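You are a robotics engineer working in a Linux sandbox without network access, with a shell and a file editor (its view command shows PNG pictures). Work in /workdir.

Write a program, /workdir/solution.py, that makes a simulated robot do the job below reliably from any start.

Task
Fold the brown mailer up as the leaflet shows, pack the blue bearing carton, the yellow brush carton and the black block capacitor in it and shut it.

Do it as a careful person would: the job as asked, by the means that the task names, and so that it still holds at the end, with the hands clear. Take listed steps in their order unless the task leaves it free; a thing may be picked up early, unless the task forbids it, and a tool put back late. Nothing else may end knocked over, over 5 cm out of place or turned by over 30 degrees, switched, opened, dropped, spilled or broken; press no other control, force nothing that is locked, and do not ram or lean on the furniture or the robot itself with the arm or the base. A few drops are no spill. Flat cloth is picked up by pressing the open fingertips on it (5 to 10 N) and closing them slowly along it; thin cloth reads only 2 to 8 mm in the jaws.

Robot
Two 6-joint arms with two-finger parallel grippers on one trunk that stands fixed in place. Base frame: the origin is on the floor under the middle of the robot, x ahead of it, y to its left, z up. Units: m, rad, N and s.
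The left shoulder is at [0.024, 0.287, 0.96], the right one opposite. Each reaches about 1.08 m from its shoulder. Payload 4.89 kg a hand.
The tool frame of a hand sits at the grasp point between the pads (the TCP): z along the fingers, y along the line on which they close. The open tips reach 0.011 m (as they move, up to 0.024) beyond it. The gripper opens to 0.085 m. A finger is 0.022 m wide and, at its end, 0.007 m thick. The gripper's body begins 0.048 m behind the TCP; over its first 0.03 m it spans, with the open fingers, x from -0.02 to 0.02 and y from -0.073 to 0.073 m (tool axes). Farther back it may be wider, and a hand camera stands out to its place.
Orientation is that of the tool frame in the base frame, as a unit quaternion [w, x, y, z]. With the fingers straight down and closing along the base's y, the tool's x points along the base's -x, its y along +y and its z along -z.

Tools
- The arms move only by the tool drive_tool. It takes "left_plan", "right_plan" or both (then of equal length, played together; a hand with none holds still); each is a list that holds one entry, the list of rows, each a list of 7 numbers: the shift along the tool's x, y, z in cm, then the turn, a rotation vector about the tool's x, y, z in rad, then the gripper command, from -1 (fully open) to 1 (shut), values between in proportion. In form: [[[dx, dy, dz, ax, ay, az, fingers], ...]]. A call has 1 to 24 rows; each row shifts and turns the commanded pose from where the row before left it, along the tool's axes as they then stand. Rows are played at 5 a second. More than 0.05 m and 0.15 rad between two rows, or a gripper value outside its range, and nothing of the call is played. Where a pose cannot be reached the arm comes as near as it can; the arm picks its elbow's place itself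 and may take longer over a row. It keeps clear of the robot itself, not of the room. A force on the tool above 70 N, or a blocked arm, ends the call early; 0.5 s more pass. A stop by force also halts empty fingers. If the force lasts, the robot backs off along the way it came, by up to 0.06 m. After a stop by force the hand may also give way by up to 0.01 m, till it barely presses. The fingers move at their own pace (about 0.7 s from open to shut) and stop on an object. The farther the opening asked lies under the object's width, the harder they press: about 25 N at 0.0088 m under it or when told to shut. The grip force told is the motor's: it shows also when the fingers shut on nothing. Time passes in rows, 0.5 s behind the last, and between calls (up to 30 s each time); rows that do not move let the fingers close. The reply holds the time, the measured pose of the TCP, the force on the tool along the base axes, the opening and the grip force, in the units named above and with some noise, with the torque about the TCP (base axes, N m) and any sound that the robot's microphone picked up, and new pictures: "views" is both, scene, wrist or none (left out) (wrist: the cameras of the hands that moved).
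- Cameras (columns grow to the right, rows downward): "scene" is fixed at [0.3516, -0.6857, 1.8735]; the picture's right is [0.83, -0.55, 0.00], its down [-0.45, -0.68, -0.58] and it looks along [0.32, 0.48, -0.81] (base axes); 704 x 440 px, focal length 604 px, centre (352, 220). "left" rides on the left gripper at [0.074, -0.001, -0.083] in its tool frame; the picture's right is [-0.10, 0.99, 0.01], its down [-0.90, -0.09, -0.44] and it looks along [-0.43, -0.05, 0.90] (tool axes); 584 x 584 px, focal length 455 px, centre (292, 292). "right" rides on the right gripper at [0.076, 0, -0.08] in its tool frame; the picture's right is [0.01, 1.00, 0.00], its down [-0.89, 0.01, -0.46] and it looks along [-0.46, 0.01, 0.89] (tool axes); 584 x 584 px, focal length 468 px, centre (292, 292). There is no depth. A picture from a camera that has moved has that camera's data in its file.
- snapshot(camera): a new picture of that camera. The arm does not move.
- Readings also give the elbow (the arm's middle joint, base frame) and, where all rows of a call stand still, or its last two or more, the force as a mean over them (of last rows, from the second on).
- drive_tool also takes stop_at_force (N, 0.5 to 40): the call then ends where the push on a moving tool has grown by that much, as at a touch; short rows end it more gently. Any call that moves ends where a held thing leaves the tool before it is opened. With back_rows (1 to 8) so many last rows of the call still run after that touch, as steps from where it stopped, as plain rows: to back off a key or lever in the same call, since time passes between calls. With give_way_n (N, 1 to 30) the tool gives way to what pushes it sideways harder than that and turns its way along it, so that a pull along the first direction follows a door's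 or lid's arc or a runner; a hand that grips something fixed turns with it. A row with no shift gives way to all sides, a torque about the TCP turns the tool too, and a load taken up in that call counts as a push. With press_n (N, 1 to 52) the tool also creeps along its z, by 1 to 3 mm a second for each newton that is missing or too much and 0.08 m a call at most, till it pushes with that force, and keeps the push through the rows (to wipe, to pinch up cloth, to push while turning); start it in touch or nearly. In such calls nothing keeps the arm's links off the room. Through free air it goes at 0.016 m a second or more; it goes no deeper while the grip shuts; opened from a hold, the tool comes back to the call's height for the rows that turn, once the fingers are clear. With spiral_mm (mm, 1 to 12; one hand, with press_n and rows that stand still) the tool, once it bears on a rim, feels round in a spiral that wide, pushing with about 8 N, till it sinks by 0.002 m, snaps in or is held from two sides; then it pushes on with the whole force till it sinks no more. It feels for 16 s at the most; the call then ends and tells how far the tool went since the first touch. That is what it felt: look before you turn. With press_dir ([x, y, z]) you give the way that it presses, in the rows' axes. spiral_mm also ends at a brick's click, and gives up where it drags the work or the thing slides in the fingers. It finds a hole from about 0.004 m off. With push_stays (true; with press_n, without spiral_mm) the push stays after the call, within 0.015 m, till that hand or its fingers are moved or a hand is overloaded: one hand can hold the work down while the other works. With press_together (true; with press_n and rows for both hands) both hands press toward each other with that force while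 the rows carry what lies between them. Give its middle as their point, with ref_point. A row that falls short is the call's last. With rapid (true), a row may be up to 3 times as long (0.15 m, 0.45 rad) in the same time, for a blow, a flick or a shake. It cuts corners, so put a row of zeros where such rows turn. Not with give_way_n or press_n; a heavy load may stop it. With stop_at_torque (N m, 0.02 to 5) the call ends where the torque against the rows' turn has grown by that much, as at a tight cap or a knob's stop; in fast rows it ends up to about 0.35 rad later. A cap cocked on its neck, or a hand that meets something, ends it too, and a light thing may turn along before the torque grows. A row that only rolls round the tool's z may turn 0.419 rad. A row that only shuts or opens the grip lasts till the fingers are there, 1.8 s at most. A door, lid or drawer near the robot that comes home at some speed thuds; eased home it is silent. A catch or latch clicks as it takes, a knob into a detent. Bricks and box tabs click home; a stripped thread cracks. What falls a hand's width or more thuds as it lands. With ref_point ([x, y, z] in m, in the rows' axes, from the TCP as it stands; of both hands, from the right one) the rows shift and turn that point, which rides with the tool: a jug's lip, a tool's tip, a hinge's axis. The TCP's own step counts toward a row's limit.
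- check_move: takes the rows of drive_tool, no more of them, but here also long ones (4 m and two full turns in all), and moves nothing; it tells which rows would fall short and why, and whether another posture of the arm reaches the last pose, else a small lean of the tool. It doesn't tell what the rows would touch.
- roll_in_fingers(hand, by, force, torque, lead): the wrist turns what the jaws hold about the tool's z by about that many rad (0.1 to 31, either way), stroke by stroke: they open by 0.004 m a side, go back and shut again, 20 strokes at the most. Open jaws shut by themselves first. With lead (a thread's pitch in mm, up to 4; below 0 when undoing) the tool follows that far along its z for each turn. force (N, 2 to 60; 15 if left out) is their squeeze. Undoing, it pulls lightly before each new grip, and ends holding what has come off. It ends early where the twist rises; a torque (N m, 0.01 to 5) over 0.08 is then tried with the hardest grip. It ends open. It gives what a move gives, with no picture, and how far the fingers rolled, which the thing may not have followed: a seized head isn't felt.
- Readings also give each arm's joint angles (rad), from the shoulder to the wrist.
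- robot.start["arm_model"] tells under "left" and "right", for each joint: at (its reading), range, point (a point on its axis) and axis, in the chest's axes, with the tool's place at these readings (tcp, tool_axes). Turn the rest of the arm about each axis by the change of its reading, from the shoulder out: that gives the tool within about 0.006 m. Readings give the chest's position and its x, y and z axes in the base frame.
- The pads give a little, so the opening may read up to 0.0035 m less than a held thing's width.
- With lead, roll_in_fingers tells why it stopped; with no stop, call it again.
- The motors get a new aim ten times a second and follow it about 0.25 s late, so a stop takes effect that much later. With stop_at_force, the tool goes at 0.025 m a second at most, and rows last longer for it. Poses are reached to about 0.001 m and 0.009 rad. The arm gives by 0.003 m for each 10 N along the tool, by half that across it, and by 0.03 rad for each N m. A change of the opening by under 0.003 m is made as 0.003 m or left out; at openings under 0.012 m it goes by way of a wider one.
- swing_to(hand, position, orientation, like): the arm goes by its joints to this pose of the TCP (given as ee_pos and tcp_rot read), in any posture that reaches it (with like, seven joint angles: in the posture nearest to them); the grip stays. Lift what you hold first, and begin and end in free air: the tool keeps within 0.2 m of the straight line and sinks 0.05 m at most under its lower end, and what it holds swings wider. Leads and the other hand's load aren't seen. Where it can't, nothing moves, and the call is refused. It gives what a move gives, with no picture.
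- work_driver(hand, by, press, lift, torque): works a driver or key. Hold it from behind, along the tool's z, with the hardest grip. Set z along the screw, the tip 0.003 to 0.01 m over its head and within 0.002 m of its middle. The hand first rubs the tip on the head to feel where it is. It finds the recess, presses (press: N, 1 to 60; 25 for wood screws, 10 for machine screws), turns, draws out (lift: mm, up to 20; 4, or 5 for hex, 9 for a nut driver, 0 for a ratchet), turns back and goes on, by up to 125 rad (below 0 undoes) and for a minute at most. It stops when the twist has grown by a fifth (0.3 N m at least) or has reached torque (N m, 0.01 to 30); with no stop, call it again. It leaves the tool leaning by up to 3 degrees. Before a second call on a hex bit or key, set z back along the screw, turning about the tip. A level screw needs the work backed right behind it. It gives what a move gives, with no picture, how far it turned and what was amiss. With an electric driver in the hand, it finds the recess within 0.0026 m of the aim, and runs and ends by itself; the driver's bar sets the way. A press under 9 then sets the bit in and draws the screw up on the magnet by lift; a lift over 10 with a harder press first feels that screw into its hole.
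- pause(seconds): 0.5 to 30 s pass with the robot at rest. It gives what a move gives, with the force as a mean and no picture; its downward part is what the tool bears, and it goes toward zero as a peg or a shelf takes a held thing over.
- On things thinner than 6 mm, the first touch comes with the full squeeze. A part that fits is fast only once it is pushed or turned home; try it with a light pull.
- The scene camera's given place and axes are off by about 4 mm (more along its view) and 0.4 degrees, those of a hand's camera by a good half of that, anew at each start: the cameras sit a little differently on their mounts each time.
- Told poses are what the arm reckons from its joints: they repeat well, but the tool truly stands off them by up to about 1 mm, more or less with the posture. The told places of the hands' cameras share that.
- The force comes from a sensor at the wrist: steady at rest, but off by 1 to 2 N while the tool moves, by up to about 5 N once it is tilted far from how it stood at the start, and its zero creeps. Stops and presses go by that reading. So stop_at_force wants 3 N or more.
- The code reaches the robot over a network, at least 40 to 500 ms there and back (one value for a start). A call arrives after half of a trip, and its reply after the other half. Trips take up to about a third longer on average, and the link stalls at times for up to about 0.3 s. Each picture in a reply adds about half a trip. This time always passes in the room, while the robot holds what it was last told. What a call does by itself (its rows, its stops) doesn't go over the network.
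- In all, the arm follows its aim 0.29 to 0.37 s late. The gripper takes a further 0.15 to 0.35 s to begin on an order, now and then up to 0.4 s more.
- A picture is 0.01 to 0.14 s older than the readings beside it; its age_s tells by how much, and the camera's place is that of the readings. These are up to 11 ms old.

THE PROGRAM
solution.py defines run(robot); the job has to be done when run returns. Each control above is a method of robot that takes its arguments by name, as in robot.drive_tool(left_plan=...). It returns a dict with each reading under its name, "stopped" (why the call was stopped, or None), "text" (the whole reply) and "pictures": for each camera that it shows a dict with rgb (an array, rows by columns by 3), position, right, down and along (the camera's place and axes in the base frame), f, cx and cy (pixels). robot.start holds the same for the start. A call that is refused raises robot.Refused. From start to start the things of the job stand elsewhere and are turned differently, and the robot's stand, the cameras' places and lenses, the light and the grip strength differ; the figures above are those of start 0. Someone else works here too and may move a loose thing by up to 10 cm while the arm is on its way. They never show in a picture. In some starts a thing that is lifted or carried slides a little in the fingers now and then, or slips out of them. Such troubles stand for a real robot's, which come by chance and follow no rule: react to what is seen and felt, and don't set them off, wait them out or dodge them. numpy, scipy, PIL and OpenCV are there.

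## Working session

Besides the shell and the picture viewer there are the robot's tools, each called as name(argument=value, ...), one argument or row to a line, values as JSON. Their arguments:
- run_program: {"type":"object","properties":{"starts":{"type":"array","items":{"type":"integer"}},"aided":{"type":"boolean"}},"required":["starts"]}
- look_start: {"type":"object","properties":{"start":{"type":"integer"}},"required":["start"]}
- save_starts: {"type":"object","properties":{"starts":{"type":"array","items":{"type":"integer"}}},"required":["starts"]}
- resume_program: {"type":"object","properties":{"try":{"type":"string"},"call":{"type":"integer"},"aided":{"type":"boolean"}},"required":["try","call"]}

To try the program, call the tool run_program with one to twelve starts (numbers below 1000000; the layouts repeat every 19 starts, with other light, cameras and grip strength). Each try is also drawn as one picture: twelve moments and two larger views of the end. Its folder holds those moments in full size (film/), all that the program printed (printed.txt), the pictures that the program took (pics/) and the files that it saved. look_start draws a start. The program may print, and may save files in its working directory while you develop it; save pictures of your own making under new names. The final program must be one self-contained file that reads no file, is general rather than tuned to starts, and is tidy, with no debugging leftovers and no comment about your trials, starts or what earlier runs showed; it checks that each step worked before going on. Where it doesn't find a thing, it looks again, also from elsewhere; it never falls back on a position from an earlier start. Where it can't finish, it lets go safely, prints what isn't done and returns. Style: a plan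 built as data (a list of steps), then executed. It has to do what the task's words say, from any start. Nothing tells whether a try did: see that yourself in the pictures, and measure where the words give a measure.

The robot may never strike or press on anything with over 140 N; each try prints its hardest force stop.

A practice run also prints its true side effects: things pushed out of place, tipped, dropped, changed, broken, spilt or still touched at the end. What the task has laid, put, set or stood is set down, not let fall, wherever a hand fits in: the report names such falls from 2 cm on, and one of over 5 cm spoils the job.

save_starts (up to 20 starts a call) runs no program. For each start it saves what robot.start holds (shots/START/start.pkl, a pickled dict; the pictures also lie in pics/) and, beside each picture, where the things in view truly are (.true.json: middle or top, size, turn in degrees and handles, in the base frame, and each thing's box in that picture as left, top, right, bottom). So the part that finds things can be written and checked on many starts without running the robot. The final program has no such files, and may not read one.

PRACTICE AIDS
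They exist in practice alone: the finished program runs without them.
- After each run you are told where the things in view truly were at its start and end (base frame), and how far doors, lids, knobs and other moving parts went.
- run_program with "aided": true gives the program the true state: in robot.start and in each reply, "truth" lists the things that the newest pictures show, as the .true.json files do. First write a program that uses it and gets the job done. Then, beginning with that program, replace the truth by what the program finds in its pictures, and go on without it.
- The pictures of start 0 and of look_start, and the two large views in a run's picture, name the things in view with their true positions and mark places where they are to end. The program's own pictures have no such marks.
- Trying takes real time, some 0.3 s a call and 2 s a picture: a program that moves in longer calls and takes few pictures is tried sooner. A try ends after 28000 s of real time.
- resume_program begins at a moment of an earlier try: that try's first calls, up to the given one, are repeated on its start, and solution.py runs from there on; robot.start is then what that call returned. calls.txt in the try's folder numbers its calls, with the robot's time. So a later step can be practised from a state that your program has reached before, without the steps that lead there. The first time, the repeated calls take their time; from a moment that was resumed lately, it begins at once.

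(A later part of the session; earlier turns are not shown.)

```bash
cd /workdir; ls; ls dev; cat dev/ylib.py
```

```text
dev
pics
runs
shots
solution.py
start0
e1.py
e2.py
e3.py
e4.py
e5.py
e6.py
e7.py
e8.py
fake.py
geo.py
kin.py
model.py
mont.py
rect.py
room.py
sa.py
sb.py
xlib.py
ylib.py
import numpy as np, cv2
from scipy.spatial.transform import Rotation as Rot
np.set_printoptions(precision=1,suppress=True,linewidth=200)
DOWN=np.diag([-1.,1.,-1.])
def rot_of(q): return Rot.from_quat([q[1],q[2],q[3],q[0]]).as_matrix()
def turn(*v): return Rot.from_rotvec(v,degrees=True).as_matrix()
def sin(a): return np.sin(np.radians(a))
def cos(a): return np.cos(np.radians(a))
def reach(w): return 11+np.sqrt(57.5**2-(37-(85.4-w)/2)**2)-44
SHORT={'front wall':'FW','back wall':'BW','lid':'LID','tuck flap':'TUCK','left front ear':'LFE','left back ear':'LBE','right front ear':'RFE','right back ear':'RBE','left outer wall':'LO','left wall top':'LT','left inner wall':'LI','right outer wall':'RO','right wall top':'RT','right inner wall':'RI','left lid wing':'LW','right lid wing':'RW'}
class Hand:
    def __init__(s,rig,name):
        s.rig=rig;s.name=name;s.side=1 if name=='left' else -1
        s.sync();w=s.read('width')*1000;s.aim=(*s.aim[:2],0 if w<3.5 else min(w,85))
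    def read(s,k): return np.array(s.rig.st[s.name+'_'+k])
    def sync(s): s.aim=(s.read('ee_pos')*1000,rot_of(s.read('tcp_rot')),getattr(s,'aim',(0,0,0))[2])
    def ori(s,fwd=0,inward=0,spin=0):
        "spin>0 turns the camera from the robot's side to the hand's own outer side"
        return turn(-s.side*inward,-fwd,0)@turn(0,0,-s.side*spin)@DOWN
    def at(s,p,o,w=0,pt=(0,0,0)):
        "p=(u,out,z); pt as for the right hand"
        R=s.rig.F@(s.ori(*o) if len(np.shape(o))==1 else o)
        return (s.rig.o+s.rig.F@(np.array(p,float)*[1,s.side,1])-R@(np.array(pt,float)*[1,-s.side,1]+[0,0,reach(w)]),R,w)
    def low(s,p,o,w=0):
        R=s.ori(*o);return s.at(np.array(p,float)+[0,0,10.4*abs(R[2,0])+(w/2+4.3)*abs(R[2,1])],o,w)
    def by(s,d,w=None):
        p,R,w0=s.aim;return (p+s.rig.F@(np.array(d,float)*[1,s.side,1]),R,w0 if w is None else w)
    def go(s,*poses,**kw): return s.rig.go({s:poses},**kw)
    def tip(s): return s.rig.F.T@(s.read('ee_pos')*1000-s.rig.o+rot_of(s.read('tcp_rot'))[:,2]*reach(s.read('width')*1000))
    def force(s): return s.rig.F.T@s.read('contact_force')
    def dense(s,poses,step,tn):
        out=[];p0,R0,w0=s.aim
        for p,R,w in poses:
            rv=Rot.from_matrix(R0.T@R).as_rotvec()
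            n=int(max(np.linalg.norm(p-p0)/step,np.linalg.norm(rv)/tn,abs(w-w0)/max(step,3)))+1
            for i in range(1,n+1): out.append((p0+(p-p0)*i/n,R0@Rot.from_rotvec(rv*i/n).as_matrix(),w0+(w-w0)*i/n if abs(w-w0)>7 else w))
            p0,R0,w0=p,R,w
        return out
class Rig:
    def __init__(s,robot,frame=None):
        s.r=robot;s.st=robot.start;s.th={};s.ang={}
        for t in robot.start.get('truth',[]): s.th[t['name']]=t
        if 'left_ee_pos' not in s.st: s.st=robot.pause(seconds=.5)
        s.L=Hand(s,'left');s.R=Hand(s,'right')
        if frame is None:
            s.o=np.array([0,0,s.th['brown mailer']['foot_top_z'][0]*1000]);s.reframe()
        else: s.o=np.array(frame[:3],float);s.F=turn(0,0,frame[3])
    def reframe(s):
        t=s.th['brown mailer'];s.o=np.array([t['centre'][0]*1000,t['centre'][1]*1000,s.o[2]]);s.F=turn(0,0,t['yaw']+90)
        print('     frame',s.o,t['yaw']+90)
    def go(s,moves,step=40,tn=.14,tag='',**kw):
        paths={h:h.dense([ps] if len(ps)==3 and np.isscalar(ps[2]) else ps,step,tn) for h,ps in moves.items()}
        n=max(map(len,paths.values()))
        for h in paths: paths[h]+=[paths[h][-1]]*(n-len(paths[h]))
        for k in range(0,n,24):
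            a={}
            for h,path in paths.items():
                rows=[]
                for p,R,w in path[k:k+24]:
                    p0,R0,_=h.aim
                    rows.append([float(x) for x in[*(R0.T@(p-p0)/10),*Rot.from_matrix(R0.T@R).as_rotvec(),1-2*w/85]]);h.aim=(p,R,w)
                a[h.name+'_plan']=[rows]
            s.st=s.r.drive_tool(**a,**kw)
            odd=[l for l in s.st['text'].split('\n') if l and not l.startswith(('left_','right_','chest','time','left joints allow','right joints allow','stops so far'))]
            if odd: print('   !',odd)
            if s.st['stopped'] or 'press_n' in kw or 'give_way_n' in kw or any('short by' in l for l in odd):
                for h in (s.L,s.R) if s.st['stopped'] else paths: h.sync()
                if s.st['stopped']:
                    if 'stop_at_force' not in kw: s.say('STOP');s.look('scene',*paths);raise SystemExit
                    break
        if tag: s.say(tag)
        return s.st
    def model(s,act='',**ang):
        if hasattr(type(s.r),'model'): s.r.model(act,ang)
    def say(s,tag):
        if hasattr(type(s.r),'report'): return s.r.report(tag)
        print(tag,'t',s.st['time'],*[f"{h.name[0].upper()}{h.tip()} F{h.force()} w{h.read('width')*1000:.1f}".replace('  ',' ') for h in(s.L,s.R)])
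    def look(s,*cams):
        seen={}
        for c in cams or('scene',):
            r=s.r.snapshot(camera=getattr(c,'name',c))
            for t in r.get('truth',[]): s.th[t['name']]=t;seen[t['name']]=t
        for a,b in SHORT.items():
            if 'brown mailer '+a in seen: s.ang[b]=seen['brown mailer '+a]['now']
        m=seen.get('brown mailer')
        if seen: print('     box',*((s.F.T@(np.array(m['centre'])*1000-s.o),m['yaw']+90,m['tilt']) if m else ()),' '.join(f"{b}={seen['brown mailer '+a]['now']:.0f}" for a,b in SHORT.items() if 'brown mailer '+a in seen and abs(seen['brown mailer '+a]['now'])>1.9))
def hold(h,p,o,w,depth=10,above=40,tag='hold'):
    h.go(h.low((*p,above),o,w),h.low((*p,7),o,w),step=30)
    press(h,4.2+depth,tag,depth)
def press(h,dz,tag='',depth=10):
    p,R,w=h.aim;d=p[:2]-[60,420*h.side];d/=np.linalg.norm(d)
    h.go((p-[*(d*depth*.12),dz],R,w),step=4,tag=tag)
def release(h,dz=20):
    w=h.aim[2];h.go(h.by((0,0,dz),min(85,w+6) if w else 0),step=4)
def wait(x,t): x.st=x.r.pause(seconds=t)
```

```bash
cd /workdir; cat dev/sa.py dev/sb.py; cat dev/model.py; cat dev/fake.py; cat dev/kin.py; cat dev/mont.py dev/rect.py
```

```text
def stage_a(x):
    L,R=x.L,x.R
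    oh=(0,15,90);pt=(0,42.6,0)
    x.go({L:L.low((85,0,50),oh,30),R:R.at((-120,25,50),(5,0,90),85,pt)})
    hold(L,(85,0),oh,30,12)
    R.go(R.at((-118,25,10),(5,0,90),85,pt),R.at((-118,25,-.8),(5,0,90),85,pt),step=8)
    R.go(R.at((-107.5,25,-.8),(5,0,90),85,pt),step=3,tag='edge')
    r=149
    R.go(*[R.at((41.5-r*cos(a)-1.2*sin(a),25,1.4-1.2*cos(a)+r*sin(a)),(5+a*.3,0,90),85,pt) for a in (.5,1,2,3,4,6,8,10,12,15,18,21,24,27,30,34,38,42,46,50)],tag='arc');wait(x,5)
    x.look(R)
    R.go(*[R.at((41.5-r*cos(a)-1.2*sin(a),25,1.4-1.2*cos(a)+r*sin(a)),(5+a*.3,0,90),85,pt) for a,r in ((44,149),(38,149),(32,149),(27,149),(24,149.5),(23,150),(22,151),(21,153),(21,156),(21,160),(21,170))])
    x.look(R);x.reframe()
    ow=(40,0,90);pt=(0,-4.3,0)
    R.go(R.at((-135,45,50),ow,0,pt),R.at((-120,45,15),ow,0,pt),R.at((-92,45,15),ow,0,pt),step=15,tag='support')
    oh=(0,0,0)
    release(L)
    L.go(L.by((0,0,30)),L.low((25,55,50),oh,40),L.low((25,55,14),oh,40),tag='over')
    x.look(R)
    L.go(L.low((29,55,4),oh,40),step=3);press(L,11,'base')
    x.look(R,L);x.reframe()
    def fw(a,r=63): return R.at((-41.5-r*cos(a)-1.4*sin(a),45,1.4-1.4*cos(a)+r*sin(a)),ow,0,pt)
    R.go(*[fw(a) for a in range(20,141,10)],tag='front');wait(x,8)
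    x.look(R,'scene')
    R.go(*[fw(a) for a in range(120,59,-15)])
    x.look(R);x.reframe()
    ow=(24,51,0)
    def rod(a,out=62,s=170): return R.at((41.5+s*cos(a)+14*sin(a),out,1.4+s*sin(a)-14*cos(a)),ow,0,(0,0,-8))
    R.go(R.by((-30,20,40)),R.at((0,200,130),ow),R.at((215,130,100),ow),rod(13,110),rod(13),tag='under')
    x.look(R,'scene')
    release(L)
    hold(L,(-20,45),oh,40,10,12)
    R.go(*[rod(a) for a in range(15,91,5)],tag='raise')
    x.look(R,'scene')
    R.go(*[rod(a) for a in range(80,39,-10)])
    x.look(R);x.reframe()
    release(L)
    oh=(0,20,90)
    L.go(L.by((0,0,100)),L.low((0,180,100),oh,50))
    hold(L,(0,180),oh,50,14)
    R.go(*[rod(a) for a in range(45,141,5)],tag='over');wait(x,8)
    x.look(R,L,'scene')
    R.go(*[rod(a) for a in range(130,59,-10)])
    x.look(R,L,'scene')
    release(L,25)
    R.go(R.by((0,60,20)),tag='end')
SWEEP=[(22,21),(32,14.4),(38,8),(36,-1),(32,-7)]
def ears(x,W,H,fw=81.5,bw=78):
    oh=(5,3,0);n=W.name[0].upper()
    x.go({H:[H.low((-10,52,130),oh)],W:[W.at((-10,165,110),(20,8,25))]},tag='above')
    x.model(FW=fw,BW=bw)
    hold(H,(5,46),oh,0,15)
    for e,wall,fwd,path in ((1,bw,27,[(0,62,25,30),(-10,49,25,30),(-8,46,25,30),(3,41,20,30),(13,32,10,30),(22,21,0,26),(32,14.4,0,22),(37,8,0,19),(36,-1,0,17),(32,-7,0,17),(28,-11,0,17)]),
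                            (-1,fw,6,[(-2,62,-15,44),(-2,51,-15,44),(-1,46,-15,44),(7,43,-15,44),(16,35,-8,44)]+[(*p,0,40) for p in SWEEP])):
        k=n+('FE','BE')[e>0]
        def at(du,dv,spin,z,up=0): return W.at((e*(41.5+z/np.tan(np.radians(wall))-du),94.9+dv,z+up),(fwd,10,spin),0,(0,0,-8))
        W.go(at(path[0][0]+20*(e>0),*path[0][1:],up=55),at(*path[0]),step=25)
        x.model(k)
        W.go(at(*path[1]),at(*path[2]),step=4,tag='ear touch')
        W.go(*[at(*p) for p in path[3:]],step=6,tag='ear in');wait(x,5)
        x.look(W)
        x.model(k,**{k:80})
        W.go(*[at(*p) for p in path[-2:5:-1]],at(34,28,0,44),at(34+15*(e>0),30,0,44,up=45),step=10)
        x.look(W);x.model()
def wall(x,W,H,fw=77):
    n=W.name[0].upper()
    def grip(a,pitch=0,r=45,w=0,dz=0):
        p=np.array([-83-r*cos(a),r*sin(a)+1.4]);p=np.array([[cos(pitch),sin(pitch)],[-sin(pitch),cos(pitch)]])@p
        return H.at((41.5+p[0],45,p[1]+dz),(90-a-pitch,0,90),w)
    release(H)
    o=(33,0,0);pt=(-10.4,0,0)
    x.go({H:[H.by((-10,0,100)),grip(fw,r=130,w=30),grip(fw,r=85,w=30)],W:[W.by((0,0,30)),W.at((-70,225,40),o,0,pt)]},tag='ready')
    H.go(grip(fw,w=30),step=10);H.go(grip(fw),tag='grip')
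    H.go(*[grip(fw+2,p) for p in range(5,26,5)],step=6,tag='tilt')
    x.look(W)
    W.go(W.at((-55,225,15),o,0,pt),W.at((-22,225,15),o,0,pt),step=8,tag='under')
    def lift(a,fwd=33,r=127,u=-22): return W.at((u,98.4+r*cos(a)+10*sin(a),1.4+r*sin(a)),(fwd,0,0),0,pt)
    H.go(*[grip(fw+2,p) for p in range(20,-1,-5)],grip(90,dz=-1),step=6,tag='level')
    x.look(W,H)
    x.model(n+'O:'+n+'I',FW=90)
    W.go(*[lift(a,np.interp(a,(40,80),(33,10)),u=np.interp(a,(40,80),(-22,-5))) for a in range(10,81,5)],tag='lifted')
    x.look(W)
    w=55
    def A(out,z,w=w,lean=15): return W.at((0,out,z),(0,lean,0),w,(0,w/2+3.5,-9.5))
    def about(c,a,r): return A(c[0]+r*cos(a)+10.9*sin(a),c[1]+r*sin(a)-10.9*cos(a))
    W.go(about((98.4,1.4),88,134),step=5,tag='up')
    x.look(W)
    x.model(n+'T:'+n+'I',**{n+'O':90})
    W.go(*[about((98.4,72.3),a,r) for a,r in zip(range(100,181,10),np.linspace(63,53,9))],tag='over')
    x.look(W)
    x.model(n+'I',**{n+'T':90})
    W.go(A(45,70),A(45,55),A(50,45,50,12),step=5,tag='down')
    x.look(W)
    W.go(A(62,42,37,8),A(75,42,23,4),step=4,tag='close')
    x.look(W)
    W.go(W.at((0,94.9,33),(0,0,0),12),W.at((0,94.9,33),(0,0,0),4),step=3,tag='pinch');wait(x,3)
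    x.look(W,H)
    W.go(W.by((0,0,0),30));W.go(W.by((0,0,70)),step=10)
    x.look(W,H,'scene')
def stage_b(x):
    L,R=x.L,x.R
    x.go({R:[R.at((120,200,160),(10,20,25)),R.at((-20,190,160),(8,0,25))],L:[L.by((0,10,120)),L.low((-30,170,140),(0,0,45))]})
    ears(x,R,L)
    wall(x,R,L)
import numpy as np
from scipy.spatial.transform import Rotation as Rot
def sym(h): return h+[(u,-v) for u,v in h[::-1]]
def symu(h): return h+[(-u,v) for u,v in h[::-1]]
PAN={'BASE':(None,(0,0),(1,0),sym([(-41.5,98.4),(41.5,98.4)])),
 'FW':('BASE',(-41.5,0),(0,1),sym([(-41.5,95),(-112.2,95),(-112.2,10.5),(-104.8,7.4),(-101.7,0.1)])),
 'BW':('BASE',(41.5,0),(0,-1),sym([(41.5,95),(112.6,95)])),
 'LID':('BW',(112.6,0),(0,-1),sym([(112.6,87),(192,87)])),
 'TUCK':('LID',(192,0),(0,-1),sym([(192,82),(234,82),(245,79),(253,71),(256,60)]))}
for n,s in(('L',1),('R',-1)):
    m=lambda P:[(u,s*v) for u,v in P]
    ear=[(44,94.9),(44,128),(47,131),(94,131),(110,107),(111,94.9)]
    PAN[n+'FE']=('FW',(0,s*94.9),(s,0),m([(-u,v) for u,v in ear]))
    PAN[n+'BE']=('BW',(0,s*94.9),(s,0),m(ear))
    PAN[n+'O']=('BASE',(0,s*98.4),(s,0),m(symu([(43,98.4),(43,170.5)])))
    PAN[n+'T']=(n+'O',(0,s*169.3),(s,0),m(symu([(39.5,169.3),(39.5,176)])))
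    PAN[n+'I']=(n+'T',(0,s*176),(s,0),m(symu([(39.5,176),(36,243.5),(9.5,243.5),(9.5,246)])))
    PAN[n+'W']=('LID',(0,s*86.5),(s,0),m([(113.5,86.5),(116,104),(124,121),(135,136),(147,148),(156,148),(165,141),(184,86.5)]))
def frames(ang):
    T={'BASE':(np.eye(3),np.array([0,0,1.4]))}
    for n,(par,o,ax,_) in PAN.items():
        if par:
            R=Rot.from_rotvec(np.array([*ax,0.])*ang.get(n,0),degrees=True).as_matrix();o=np.array([*o,0.])
            Rp,tp=T[par];T[n]=(Rp@R,tp+Rp@(o-R@o))
    return T
def sdf(n,T,P):
    R,t=T[n];q=(P-t)@R;A=np.array(PAN[n][3],float);B=np.roll(A,-1,0);E=B-A
    d=q[:,None,:2]-A;k=np.clip((d*E).sum(2)/(E*E).sum(1),0,1);d2=np.linalg.norm(d-k[...,None]*E,axis=2).min(1)
    c=((A[:,1]>q[:,None,1])!=(B[:,1]>q[:,None,1]))&(d[...,0]<E[:,0]*d[...,1]/np.where(E[:,1]==0,1e-9,E[:,1]))
    d2=np.where(c.sum(1)%2,-d2,d2);dz=abs(q[:,2])-1.4
    return np.where((d2>0)&(dz>0),np.hypot(d2,dz),np.maximum(d2,dz)),q
def reach(w): return 11+np.sqrt(57.5**2-(37-(85.4-w)/2)**2)-44
_G={}
def gripper(w):
    "surface points in the TCP frame"
    w=round(w)
    if w in _G: return _G[w]
    rc=reach(w);h=w/2;out=[]
    def line(a,b,xs,st=3):
        for p in np.linspace(a,b,int(np.linalg.norm(np.subtract(a,b))/st)+2):
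            for x in np.linspace(-xs,xs,7):
                for s in(-1,1): out.append((x,s*p[0],p[1]))
    line((h,rc),(h+4.3,rc),10.4,2);line((h,rc),(h,rc-37),10.4);line((h+4.3,rc),(h+13,rc-8),10.4);line((h+13,rc-8),(h+13,rc-37),10.4)
    line((h+13,rc-37),(h+32,rc-48),14);line((h,rc-37),(h+1,rc-50),14);line((h+1,rc-50),(5,-48),19.5,5)
    kn=(62+w*.13,-62+w*.05);line((h+32,rc-48),kn,14,5);line(kn,(kn[0],kn[1]-18),14,5);line((kn[0],kn[1]-18),(40,-85),14,6)
    for z in range(-71,-250,-10):
        for a in np.arange(0,6.28,.25): out.append((40*np.cos(a),40*np.sin(a),z))
    for x0,x1,y,z0,z1 in((-55,-35,20,-66,-106),(60,90,18,-68,-100)):
        for x in np.linspace(x0,x1,4):
            for yy in np.linspace(-y,y,5):
                for z in np.linspace(z0,z1,5): out.append((x,yy,z))
    _G[w]=np.array(out);return _G[w]
import sys,numpy as np,pickle,io,contextlib
sys.path.insert(0,'/workdir/dev')
from kin import *
import model as M
class Fake:
    def __init__(s,n):
        s.start=pickle.load(open(f'/workdir/shots/{n}/start.pkl','rb'));s.st=dict(s.start);s.st['text']='';s.st['stopped']=None
        s.log=[];s.clear();s.ang={};s.act=[];s.geo=False
    def clear(s): s.m=dict(slack=9,sine=9,gap=9,ly=-9,elb=9,low=9,near={},peak={})
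    def pose(s,h): q=s.st[h+'_tcp_rot'];return np.array(s.st[h+'_ee_pos']),Rot.from_quat([*q[1:],q[0]]).as_matrix()
    def drive_tool(s,left_plan=None,right_plan=None,**k):
        n=len((left_plan or right_plan)[0])
        for i in range(n):
            B={}
            for h,pl in(('left',left_plan),('right',right_plan)):
                p,R=s.pose(h)
                if pl:
                    r=np.array(pl[0][i]);p=p+R@r[:3]/100;R=R@Rot.from_rotvec(r[3:6]).as_matrix();q=Rot.from_matrix(R).as_quat()
                    s.st[h+'_ee_pos']=p;s.st[h+'_tcp_rot']=[q[3],*q[:3]];s.st[h+'_width']=(1-r[6])*.0425
                a=arm(h,p,R);B[h]=balls(h,p,R,s.st[h+'_width']*1000)
                s.m['slack']=min(s.m['slack'],a[0]);s.m['sine']=min(s.m['sine'],a[1])
                if h=='right': s.m['elb']=min(s.m['elb'],a[2][0][0][0])
            if s.geo: s.touch([h for h,pl in(('left',left_plan),('right',right_plan)) if pl])
            s.m['gap']=min(s.m['gap'],gap(B['left'],B['right']))
            b=B['left'];b=b[(b[:,2]-b[:,3]<1.08)&(b[:,0]>.55)]
            if len(b): s.m['ly']=max(s.m['ly'],(b[:,1]+b[:,3]).max())
        return dict(s.st)
    def model(s,act,ang): s.ang.update(ang);s.act=act.split();s.rest={a:s.ang.get(a,0) for a in s.act}
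    def touch(s,moving):
        P={}
        for h in('left','right'):
            p,R=s.pose(h);P[h]=(p*1000+M.gripper(s.st[h+'_width']*1000)@R.T-s.x.o)@s.x.F
        Q=np.vstack([P[h] for h in moving])
        for a in s.act:
            d=lambda v:M.sdf(a.split(':')[-1],M.frames({**s.ang,a.split(':')[0]:v}),Q)[0].min()
            j=a.split(':')[0];v=s.ang.get(j,0)+25
            while d(v)<0 and v<175: v+=5
            while v>s.rest.get(a,0) and d(v-1)>0: v-=1
            s.ang[j]=v;dd,q=M.sdf(a.split(':')[-1],M.frames(s.ang),Q)
            s.m['peak'].setdefault(a,[]).append((v,*(q[dd.argmin(),:2] if dd.min()<2 else (0,0))))
        T=M.frames(s.ang)
        for h in P:
            for n in list(M.PAN)+['table']:
                if h in moving and n in [a.split(':')[-1] for a in s.act]: continue
                d=P[h][:,2].min() if n=='table' else M.sdf(n,T,P[h])[0].min();k=h[0]+':'+n
                if d<7: s.m['near'][k]=min(s.m['near'].get(k,9),round(d))
    def snapshot(s,camera): return {}
    def pause(s,seconds): return dict(s.st)
    def report(s,tag): s.log.append((tag,s.m));s.clear()
if __name__=='__main__':
    g={};exec(open('/workdir/solution.py').read(),g);logs=[]
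    import os;NS=eval(os.environ.get('NS','range(19)'))
    for n in NS:
        f=Fake(n);x=g['Rig'](f,(*np.array(LAY[n][:3])*1000,LAY[n][3]))
        f.x=x;f.geo=len(NS)==1;x.reframe=lambda:0
        for a in sys.argv[1:]: exec(a if '(' in a else a+'(x)',g,{'x':x})
        logs.append(f.log)
    for i,(tag,_) in enumerate(logs[0]):
        o=f'{tag:10}'
        for k in('slack','sine','gap','ly','elb'):
            v=np.array([l[i][1][k] for l in logs]);j=v.argmax() if k=='ly' else v.argmin();o+=f' {k} {v[j]*1000:4.0f}@{NS[j]:<2}'
        m=logs[0][i][1]
        if len(NS)==1: o=f"{tag:10} gap {m['gap']*1000:.0f} "
        print(o,*[f'{k}={v}' for k,v in m['near'].items()],*[a+' '+' '.join('%.0f(%.0f,%.0f)'%t for t in v[::-max(1,len(v)//9)][::-1] if t[1] or t[2]) for a,v in m['peak'].items()])
import numpy as np,pickle,json
from scipy.spatial.transform import Rotation as Rot
AM=pickle.load(open('/workdir/shots/0/start.pkl','rb'))['arm_model']
LAY=[]
for s in range(19):
    t=[t for t in json.load(open(f'/workdir/shots/{s}/pics/000_scene.true.json'))['things'] if t['name']=='brown mailer'][0]
    LAY.append((*t['centre'][:2],t['foot_top_z'][0],t['yaw']+90))
def arm(h,p,R):
    "returns slack (m), wrist sine, list of capsules"
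    s=1 if h=='left' else -1
    S=np.array([.06,.42*s,.96]);W=p-.242*R[:,2];d=W-S
    r=np.hypot(d[0],d[1]);az=np.arctan2(d[1],d[0])+s*np.arcsin(.134/r)
    e=np.array([np.cos(az),np.sin(az),0]);n=np.array([-e[1],e[0],0])
    k=np.cross(R[:,2],n);sn=np.linalg.norm(k);k/=sn
    J5=W-.1*k;J4=J5+s*.127*n
    a,b=(J4-S)@e,J4[2]-S[2];D=np.hypot(a,b)
    ang=np.arctan2(b,a)+np.arccos(np.clip((D*D+.425**2-.392**2)/(2*D*.425),-1,1))
    E=S+.425*(np.cos(ang)*e+[0,0,np.sin(ang)])
    return .817-D,sn,[(E,J4,.042),(J4+s*.05*n,J5,.042),(J5-.05*k,W,.042),(W-.05*R[:,2],p-.11*R[:,2],.042)]
def balls(h,p,R,w):
    out=[]
    for a,b,r in arm(h,p,R)[2]:
        n=int(np.linalg.norm(b-a)/.02)+2
        out+=[(*x,r) for x in np.linspace(a,b,n)]
    rc=11+np.sqrt(57.5**2-(37-(85.4-w)/2)**2)-44
    L=[(76,0,-84,19),(50,0,-98,10),(-40,8,-80,16),(-40,-8,-80,16),(-40,0,-100,20),(0,0,-85,35)]
    for s in(-1,1):
        L+=[(0,s*(w/2+5),rc-z,11) for z in(11,22,33)]+[(0,s*(w/2+18),rc-48,16),(0,s*(w/4+35),-48,15),(0,s*(50+w/12),-66-w/8,14)]
    out+=[(*(p+R@np.array(l[:3])/1000),l[3]/1000) for l in L]
    return np.array(out)
def gap(A,B): return (np.linalg.norm(A[:,None,:3]-B[None,:,:3],axis=2)-A[:,None,3]-B[None,:,3]).min()
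if __name__=='__main__':
    from xlib import *
    print(arm('left',np.array([.9191,-.0797,.9197]),rot_of([.216,0,.976,.001]))[:2],arm('left',np.array([.7105,.0223,1.0468]),rot_of([-.196,.002,.981,0]))[:2])
    print(arm('right',np.array([.5409,-.4256,.9941]),DOWN)[2][0][0]*1000)
import sys,glob,numpy as np,cv2,os
# usage: mont.py run pattern cols height [first last]
run=sorted(glob.glob('/workdir/runs/'+sys.argv[1]+'*'))[-1]
fs=[f for f in sorted(glob.glob(run+'/pics/*'+sys.argv[2]+'*.png')) if not os.path.basename(f).startswith('000')]
cols=int(sys.argv[3]);H=int(sys.argv[4])
if len(sys.argv)>5: fs=eval('fs['+sys.argv[5]+']')
ims=[]
for f in fs:
    im=cv2.imread(f)
    if 'scene' not in f: im=im[::-1,::-1]
    else:
        c=[int(a) for a in os.environ.get('CROP','190,70,280').split(',')];im=im[c[1]:c[1]+c[2],c[0]:c[0]+c[2]]
    im=cv2.resize(im,(H,H),interpolation=cv2.INTER_CUBIC if H>im.shape[0] else cv2.INTER_AREA)
    im=(255*(im/255.)**float(os.environ.get('G',.7))).astype(np.uint8)
    cv2.putText(im,os.path.basename(f)[:-4],(3,14),0,.5,(0,255,255));ims.append(im)
while len(ims)%cols: ims.append(ims[0]*0)
cv2.imwrite('/tmp/a.png',np.vstack([np.hstack(ims[i:i+cols]) for i in range(0,len(ims),cols)]))
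print(run,len(fs))
import json,numpy as np,cv2,sys
def load(p):
    d=json.load(open(p+'.json'));d={k:np.array(v) for k,v in d.items()};d['rgb']=cv2.imread(p+'.png')[...,::-1].copy();return d
def project(pic,P):
    d=P-pic['position'];z=d@pic['along']
    return np.stack([pic['cx']+pic['f']*(d@pic['right'])/z,pic['cy']+pic['f']*(d@pic['down'])/z],-1)
if __name__=='__main__':
    pic=load('runs/002_start0/pics/003_left')
    a=np.radians(4);u=np.array([np.cos(a),np.sin(a),0]);v=np.array([-np.sin(a),np.cos(a),0])
    U,V=np.meshgrid(np.arange(280,-140,-1/3)/1000,np.arange(270,-270,-1/3)/1000,indexing='ij')
    P=np.array([0.726,0.012,0.731])+U[...,None]*u+V[...,None]*v
    m=project(pic,P).astype(np.float32)-0.5
    im=cv2.remap(pic['rgb'],m[...,0],m[...,1],cv2.INTER_CUBIC)
    im=np.clip(im*1.5,0,255).astype(np.uint8)
    for x in range(-140,281,20):
        r=(280-x)*3;im[max(r-0,0):r+1,::4]=255;cv2.putText(im,str(x),(2,r),0,.4,(255,255,0))
    for x in range(-260,261,20):
        r=(270-x)*3;im[::4,r:r+1]=255;cv2.putText(im,str(x),(r,12),0,.4,(255,255,0))
    cv2.imwrite('/tmp/a.png',im[...,::-1])
```

View /workdir/start0/pics/000_scene.png

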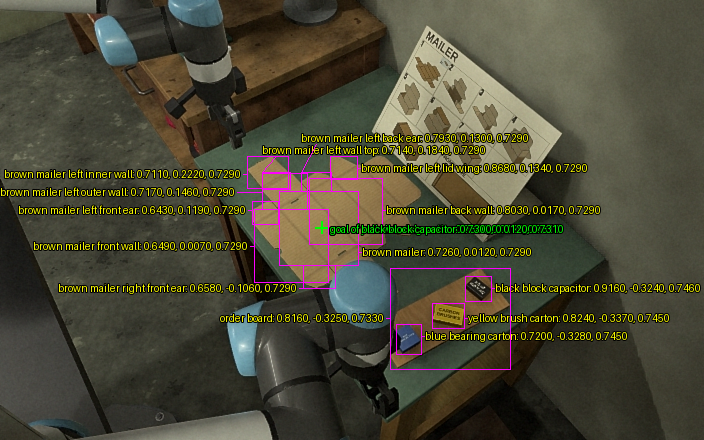

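```bash
cd /workdir; python3 dev/mont.py 024 right 4 380; cat runs/024*/printed.txt; tail -5 solution.py; cat runs/024*/calls.txt | tail -45 | cut -c1-120
```

```text
/workdir/runs/024_start0 6
ready t 193.0 L[-59.8 44.2 84. ] F[0.2 0.2 1.5] w31.0 R[ -78.1 -224.7  33.8] F[-1.3 -1.  0.1] w0.0
grip t 196.9 L[-51.  44.9 44.5] F[-0.4 0.6 1.1] w2.9 R[ -78.1 -224.7  33.8] F[-1.4 -0.6 0.2] w0.0
tilt t 200.3 L[-22.4 44.9 79.9] F[-0.9 0.5 0.2] w2.9 R[ -78.1 -224.7  33.9] F[-1.9 -0.7 0.4] w0.0
     box [ 4.1  0.2 20.5] 11.0 25 FW=79 BW=72 RFE=74
under t 204.1 L[-22.4 45.  80.1] F[-1.3 0.3 0.9] w2.9 R[ -30.8 -225.2  8.9] F[-1.8 -0.5 -0.2] w0.0
level t 207.9 L[-41.3 44.4 45.4] F[ 0.6 -0.3 1.8] w3.2 R[ -30.8 -225.2  8.7] F[-3.5 -0.5 -0.9] w0.0
     box [1.2 0.8 1.5] 12.0 0 FW=90 BW=72 RFE=74 RO=10 RT=4 RI=3
lifted t 213.9 L[-38.5 44.2 49. ] F[ 4.5 -1.9 7.7] w4.7 R[ -16.2 -130.2 124.7] F[-5.1 -1.8 -0.5] w0.0
     box [9.  4.4 3.5] 17.0 2 FW=85 BW=72 RFE=86 RO=75 RT=5 RI=4
up t 218.2 L[-37.2 44.  50.7] F[ 6.4 -1.5 10.6] w6.8 R[ -1.1 -141.7 118.1] F[-7.6 -1.8 -2.1] w55.1
     box [13.7  7.5  4.5] 21.0 4 FW=83 BW=72 RFE=87 RO=79 RT=4 RI=3
over t 222.8 L[-35.9 45.6 51.4] F[ 8.8 3.7 10.2] w8.6 R[ -1.3 -76.8 80. ] F[-14.3 -7.3 12.3] w82.4
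     box [19.5 11.5  5.5] 23.0 4 FW=79 BW=72 RFE=85 RBE=83 RO=76 RT=105 RI=-43
   ! ['stopped in row 3 (right hand): the held thing left the tool; the commanded pose is now the measured one']
STOP t 225.6 L[-34.5 45.6 52.3] F[3.2 2. 2.9] w7.2 R[ -1.5 -72.9 59.9] F[-3.3 -1.9 0.7] w61.9
     box [18.6 11.7  5.5] 23.0 5 FW=82 BW=72 RFE=82 RBE=78 RO=63 RT=103 RI=-7
    L,R=x.L,x.R
    x.go({R:[R.at((120,200,160),(10,20,25)),R.at((-20,190,160),(8,0,25))],L:[L.by((0,10,120)),L.low((-30,170,140),(0,0,45))]})
    ears(x,R,L)
    wall(x,R,L)
def run(robot): x=Rig(robot,(732,19,727.5,11));x.L.go(x.L.by((0,0,20)),step=4);wait(x,.5);x.L.sync();wall(x,x.R,x.L)
47 120.3 s snapshot
48 121.1 s snapshot
49 122.0 s snapshot
50 124.9 s drive_tool
51 126.6 s drive_tool
52 130.2 s drive_tool
53 132.6 s drive_tool
54 135.1 s drive_tool
55 137.4 s drive_tool
56 139.8 s drive_tool
57 142.3 s drive_tool
58 147.4 s drive_tool
59 153.4 s pause
60 154.0 s snapshot
61 157.9 s drive_tool
62 158.4 s snapshot
63 161.3 s drive_tool
64 163.5 s drive_tool
65 167.9 s drive_tool
66 174.0 s pause
67 174.5 s snapshot
68 178.0 s drive_tool
69 178.6 s snapshot
70 181.1 s drive_tool
71 183.5 s drive_tool
72 185.1 s pause
73 187.6 s drive_tool
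74 193.0 s drive_tool
75 195.1 s drive_tool
76 196.9 s drive_tool
77 200.3 s drive_tool
78 200.9 s snapshot
79 204.1 s drive_tool
80 207.9 s drive_tool
81 208.4 s snapshot
82 209.2 s snapshot
83 213.9 s drive_tool
84 214.4 s snapshot
85 218.2 s drive_tool
86 218.9 s snapshot
87 222.8 s drive_tool
88 223.3 s snapshot
89 225.6 s drive_tool
90 226.2 s snapshot
91 227.0 s snapshot
```

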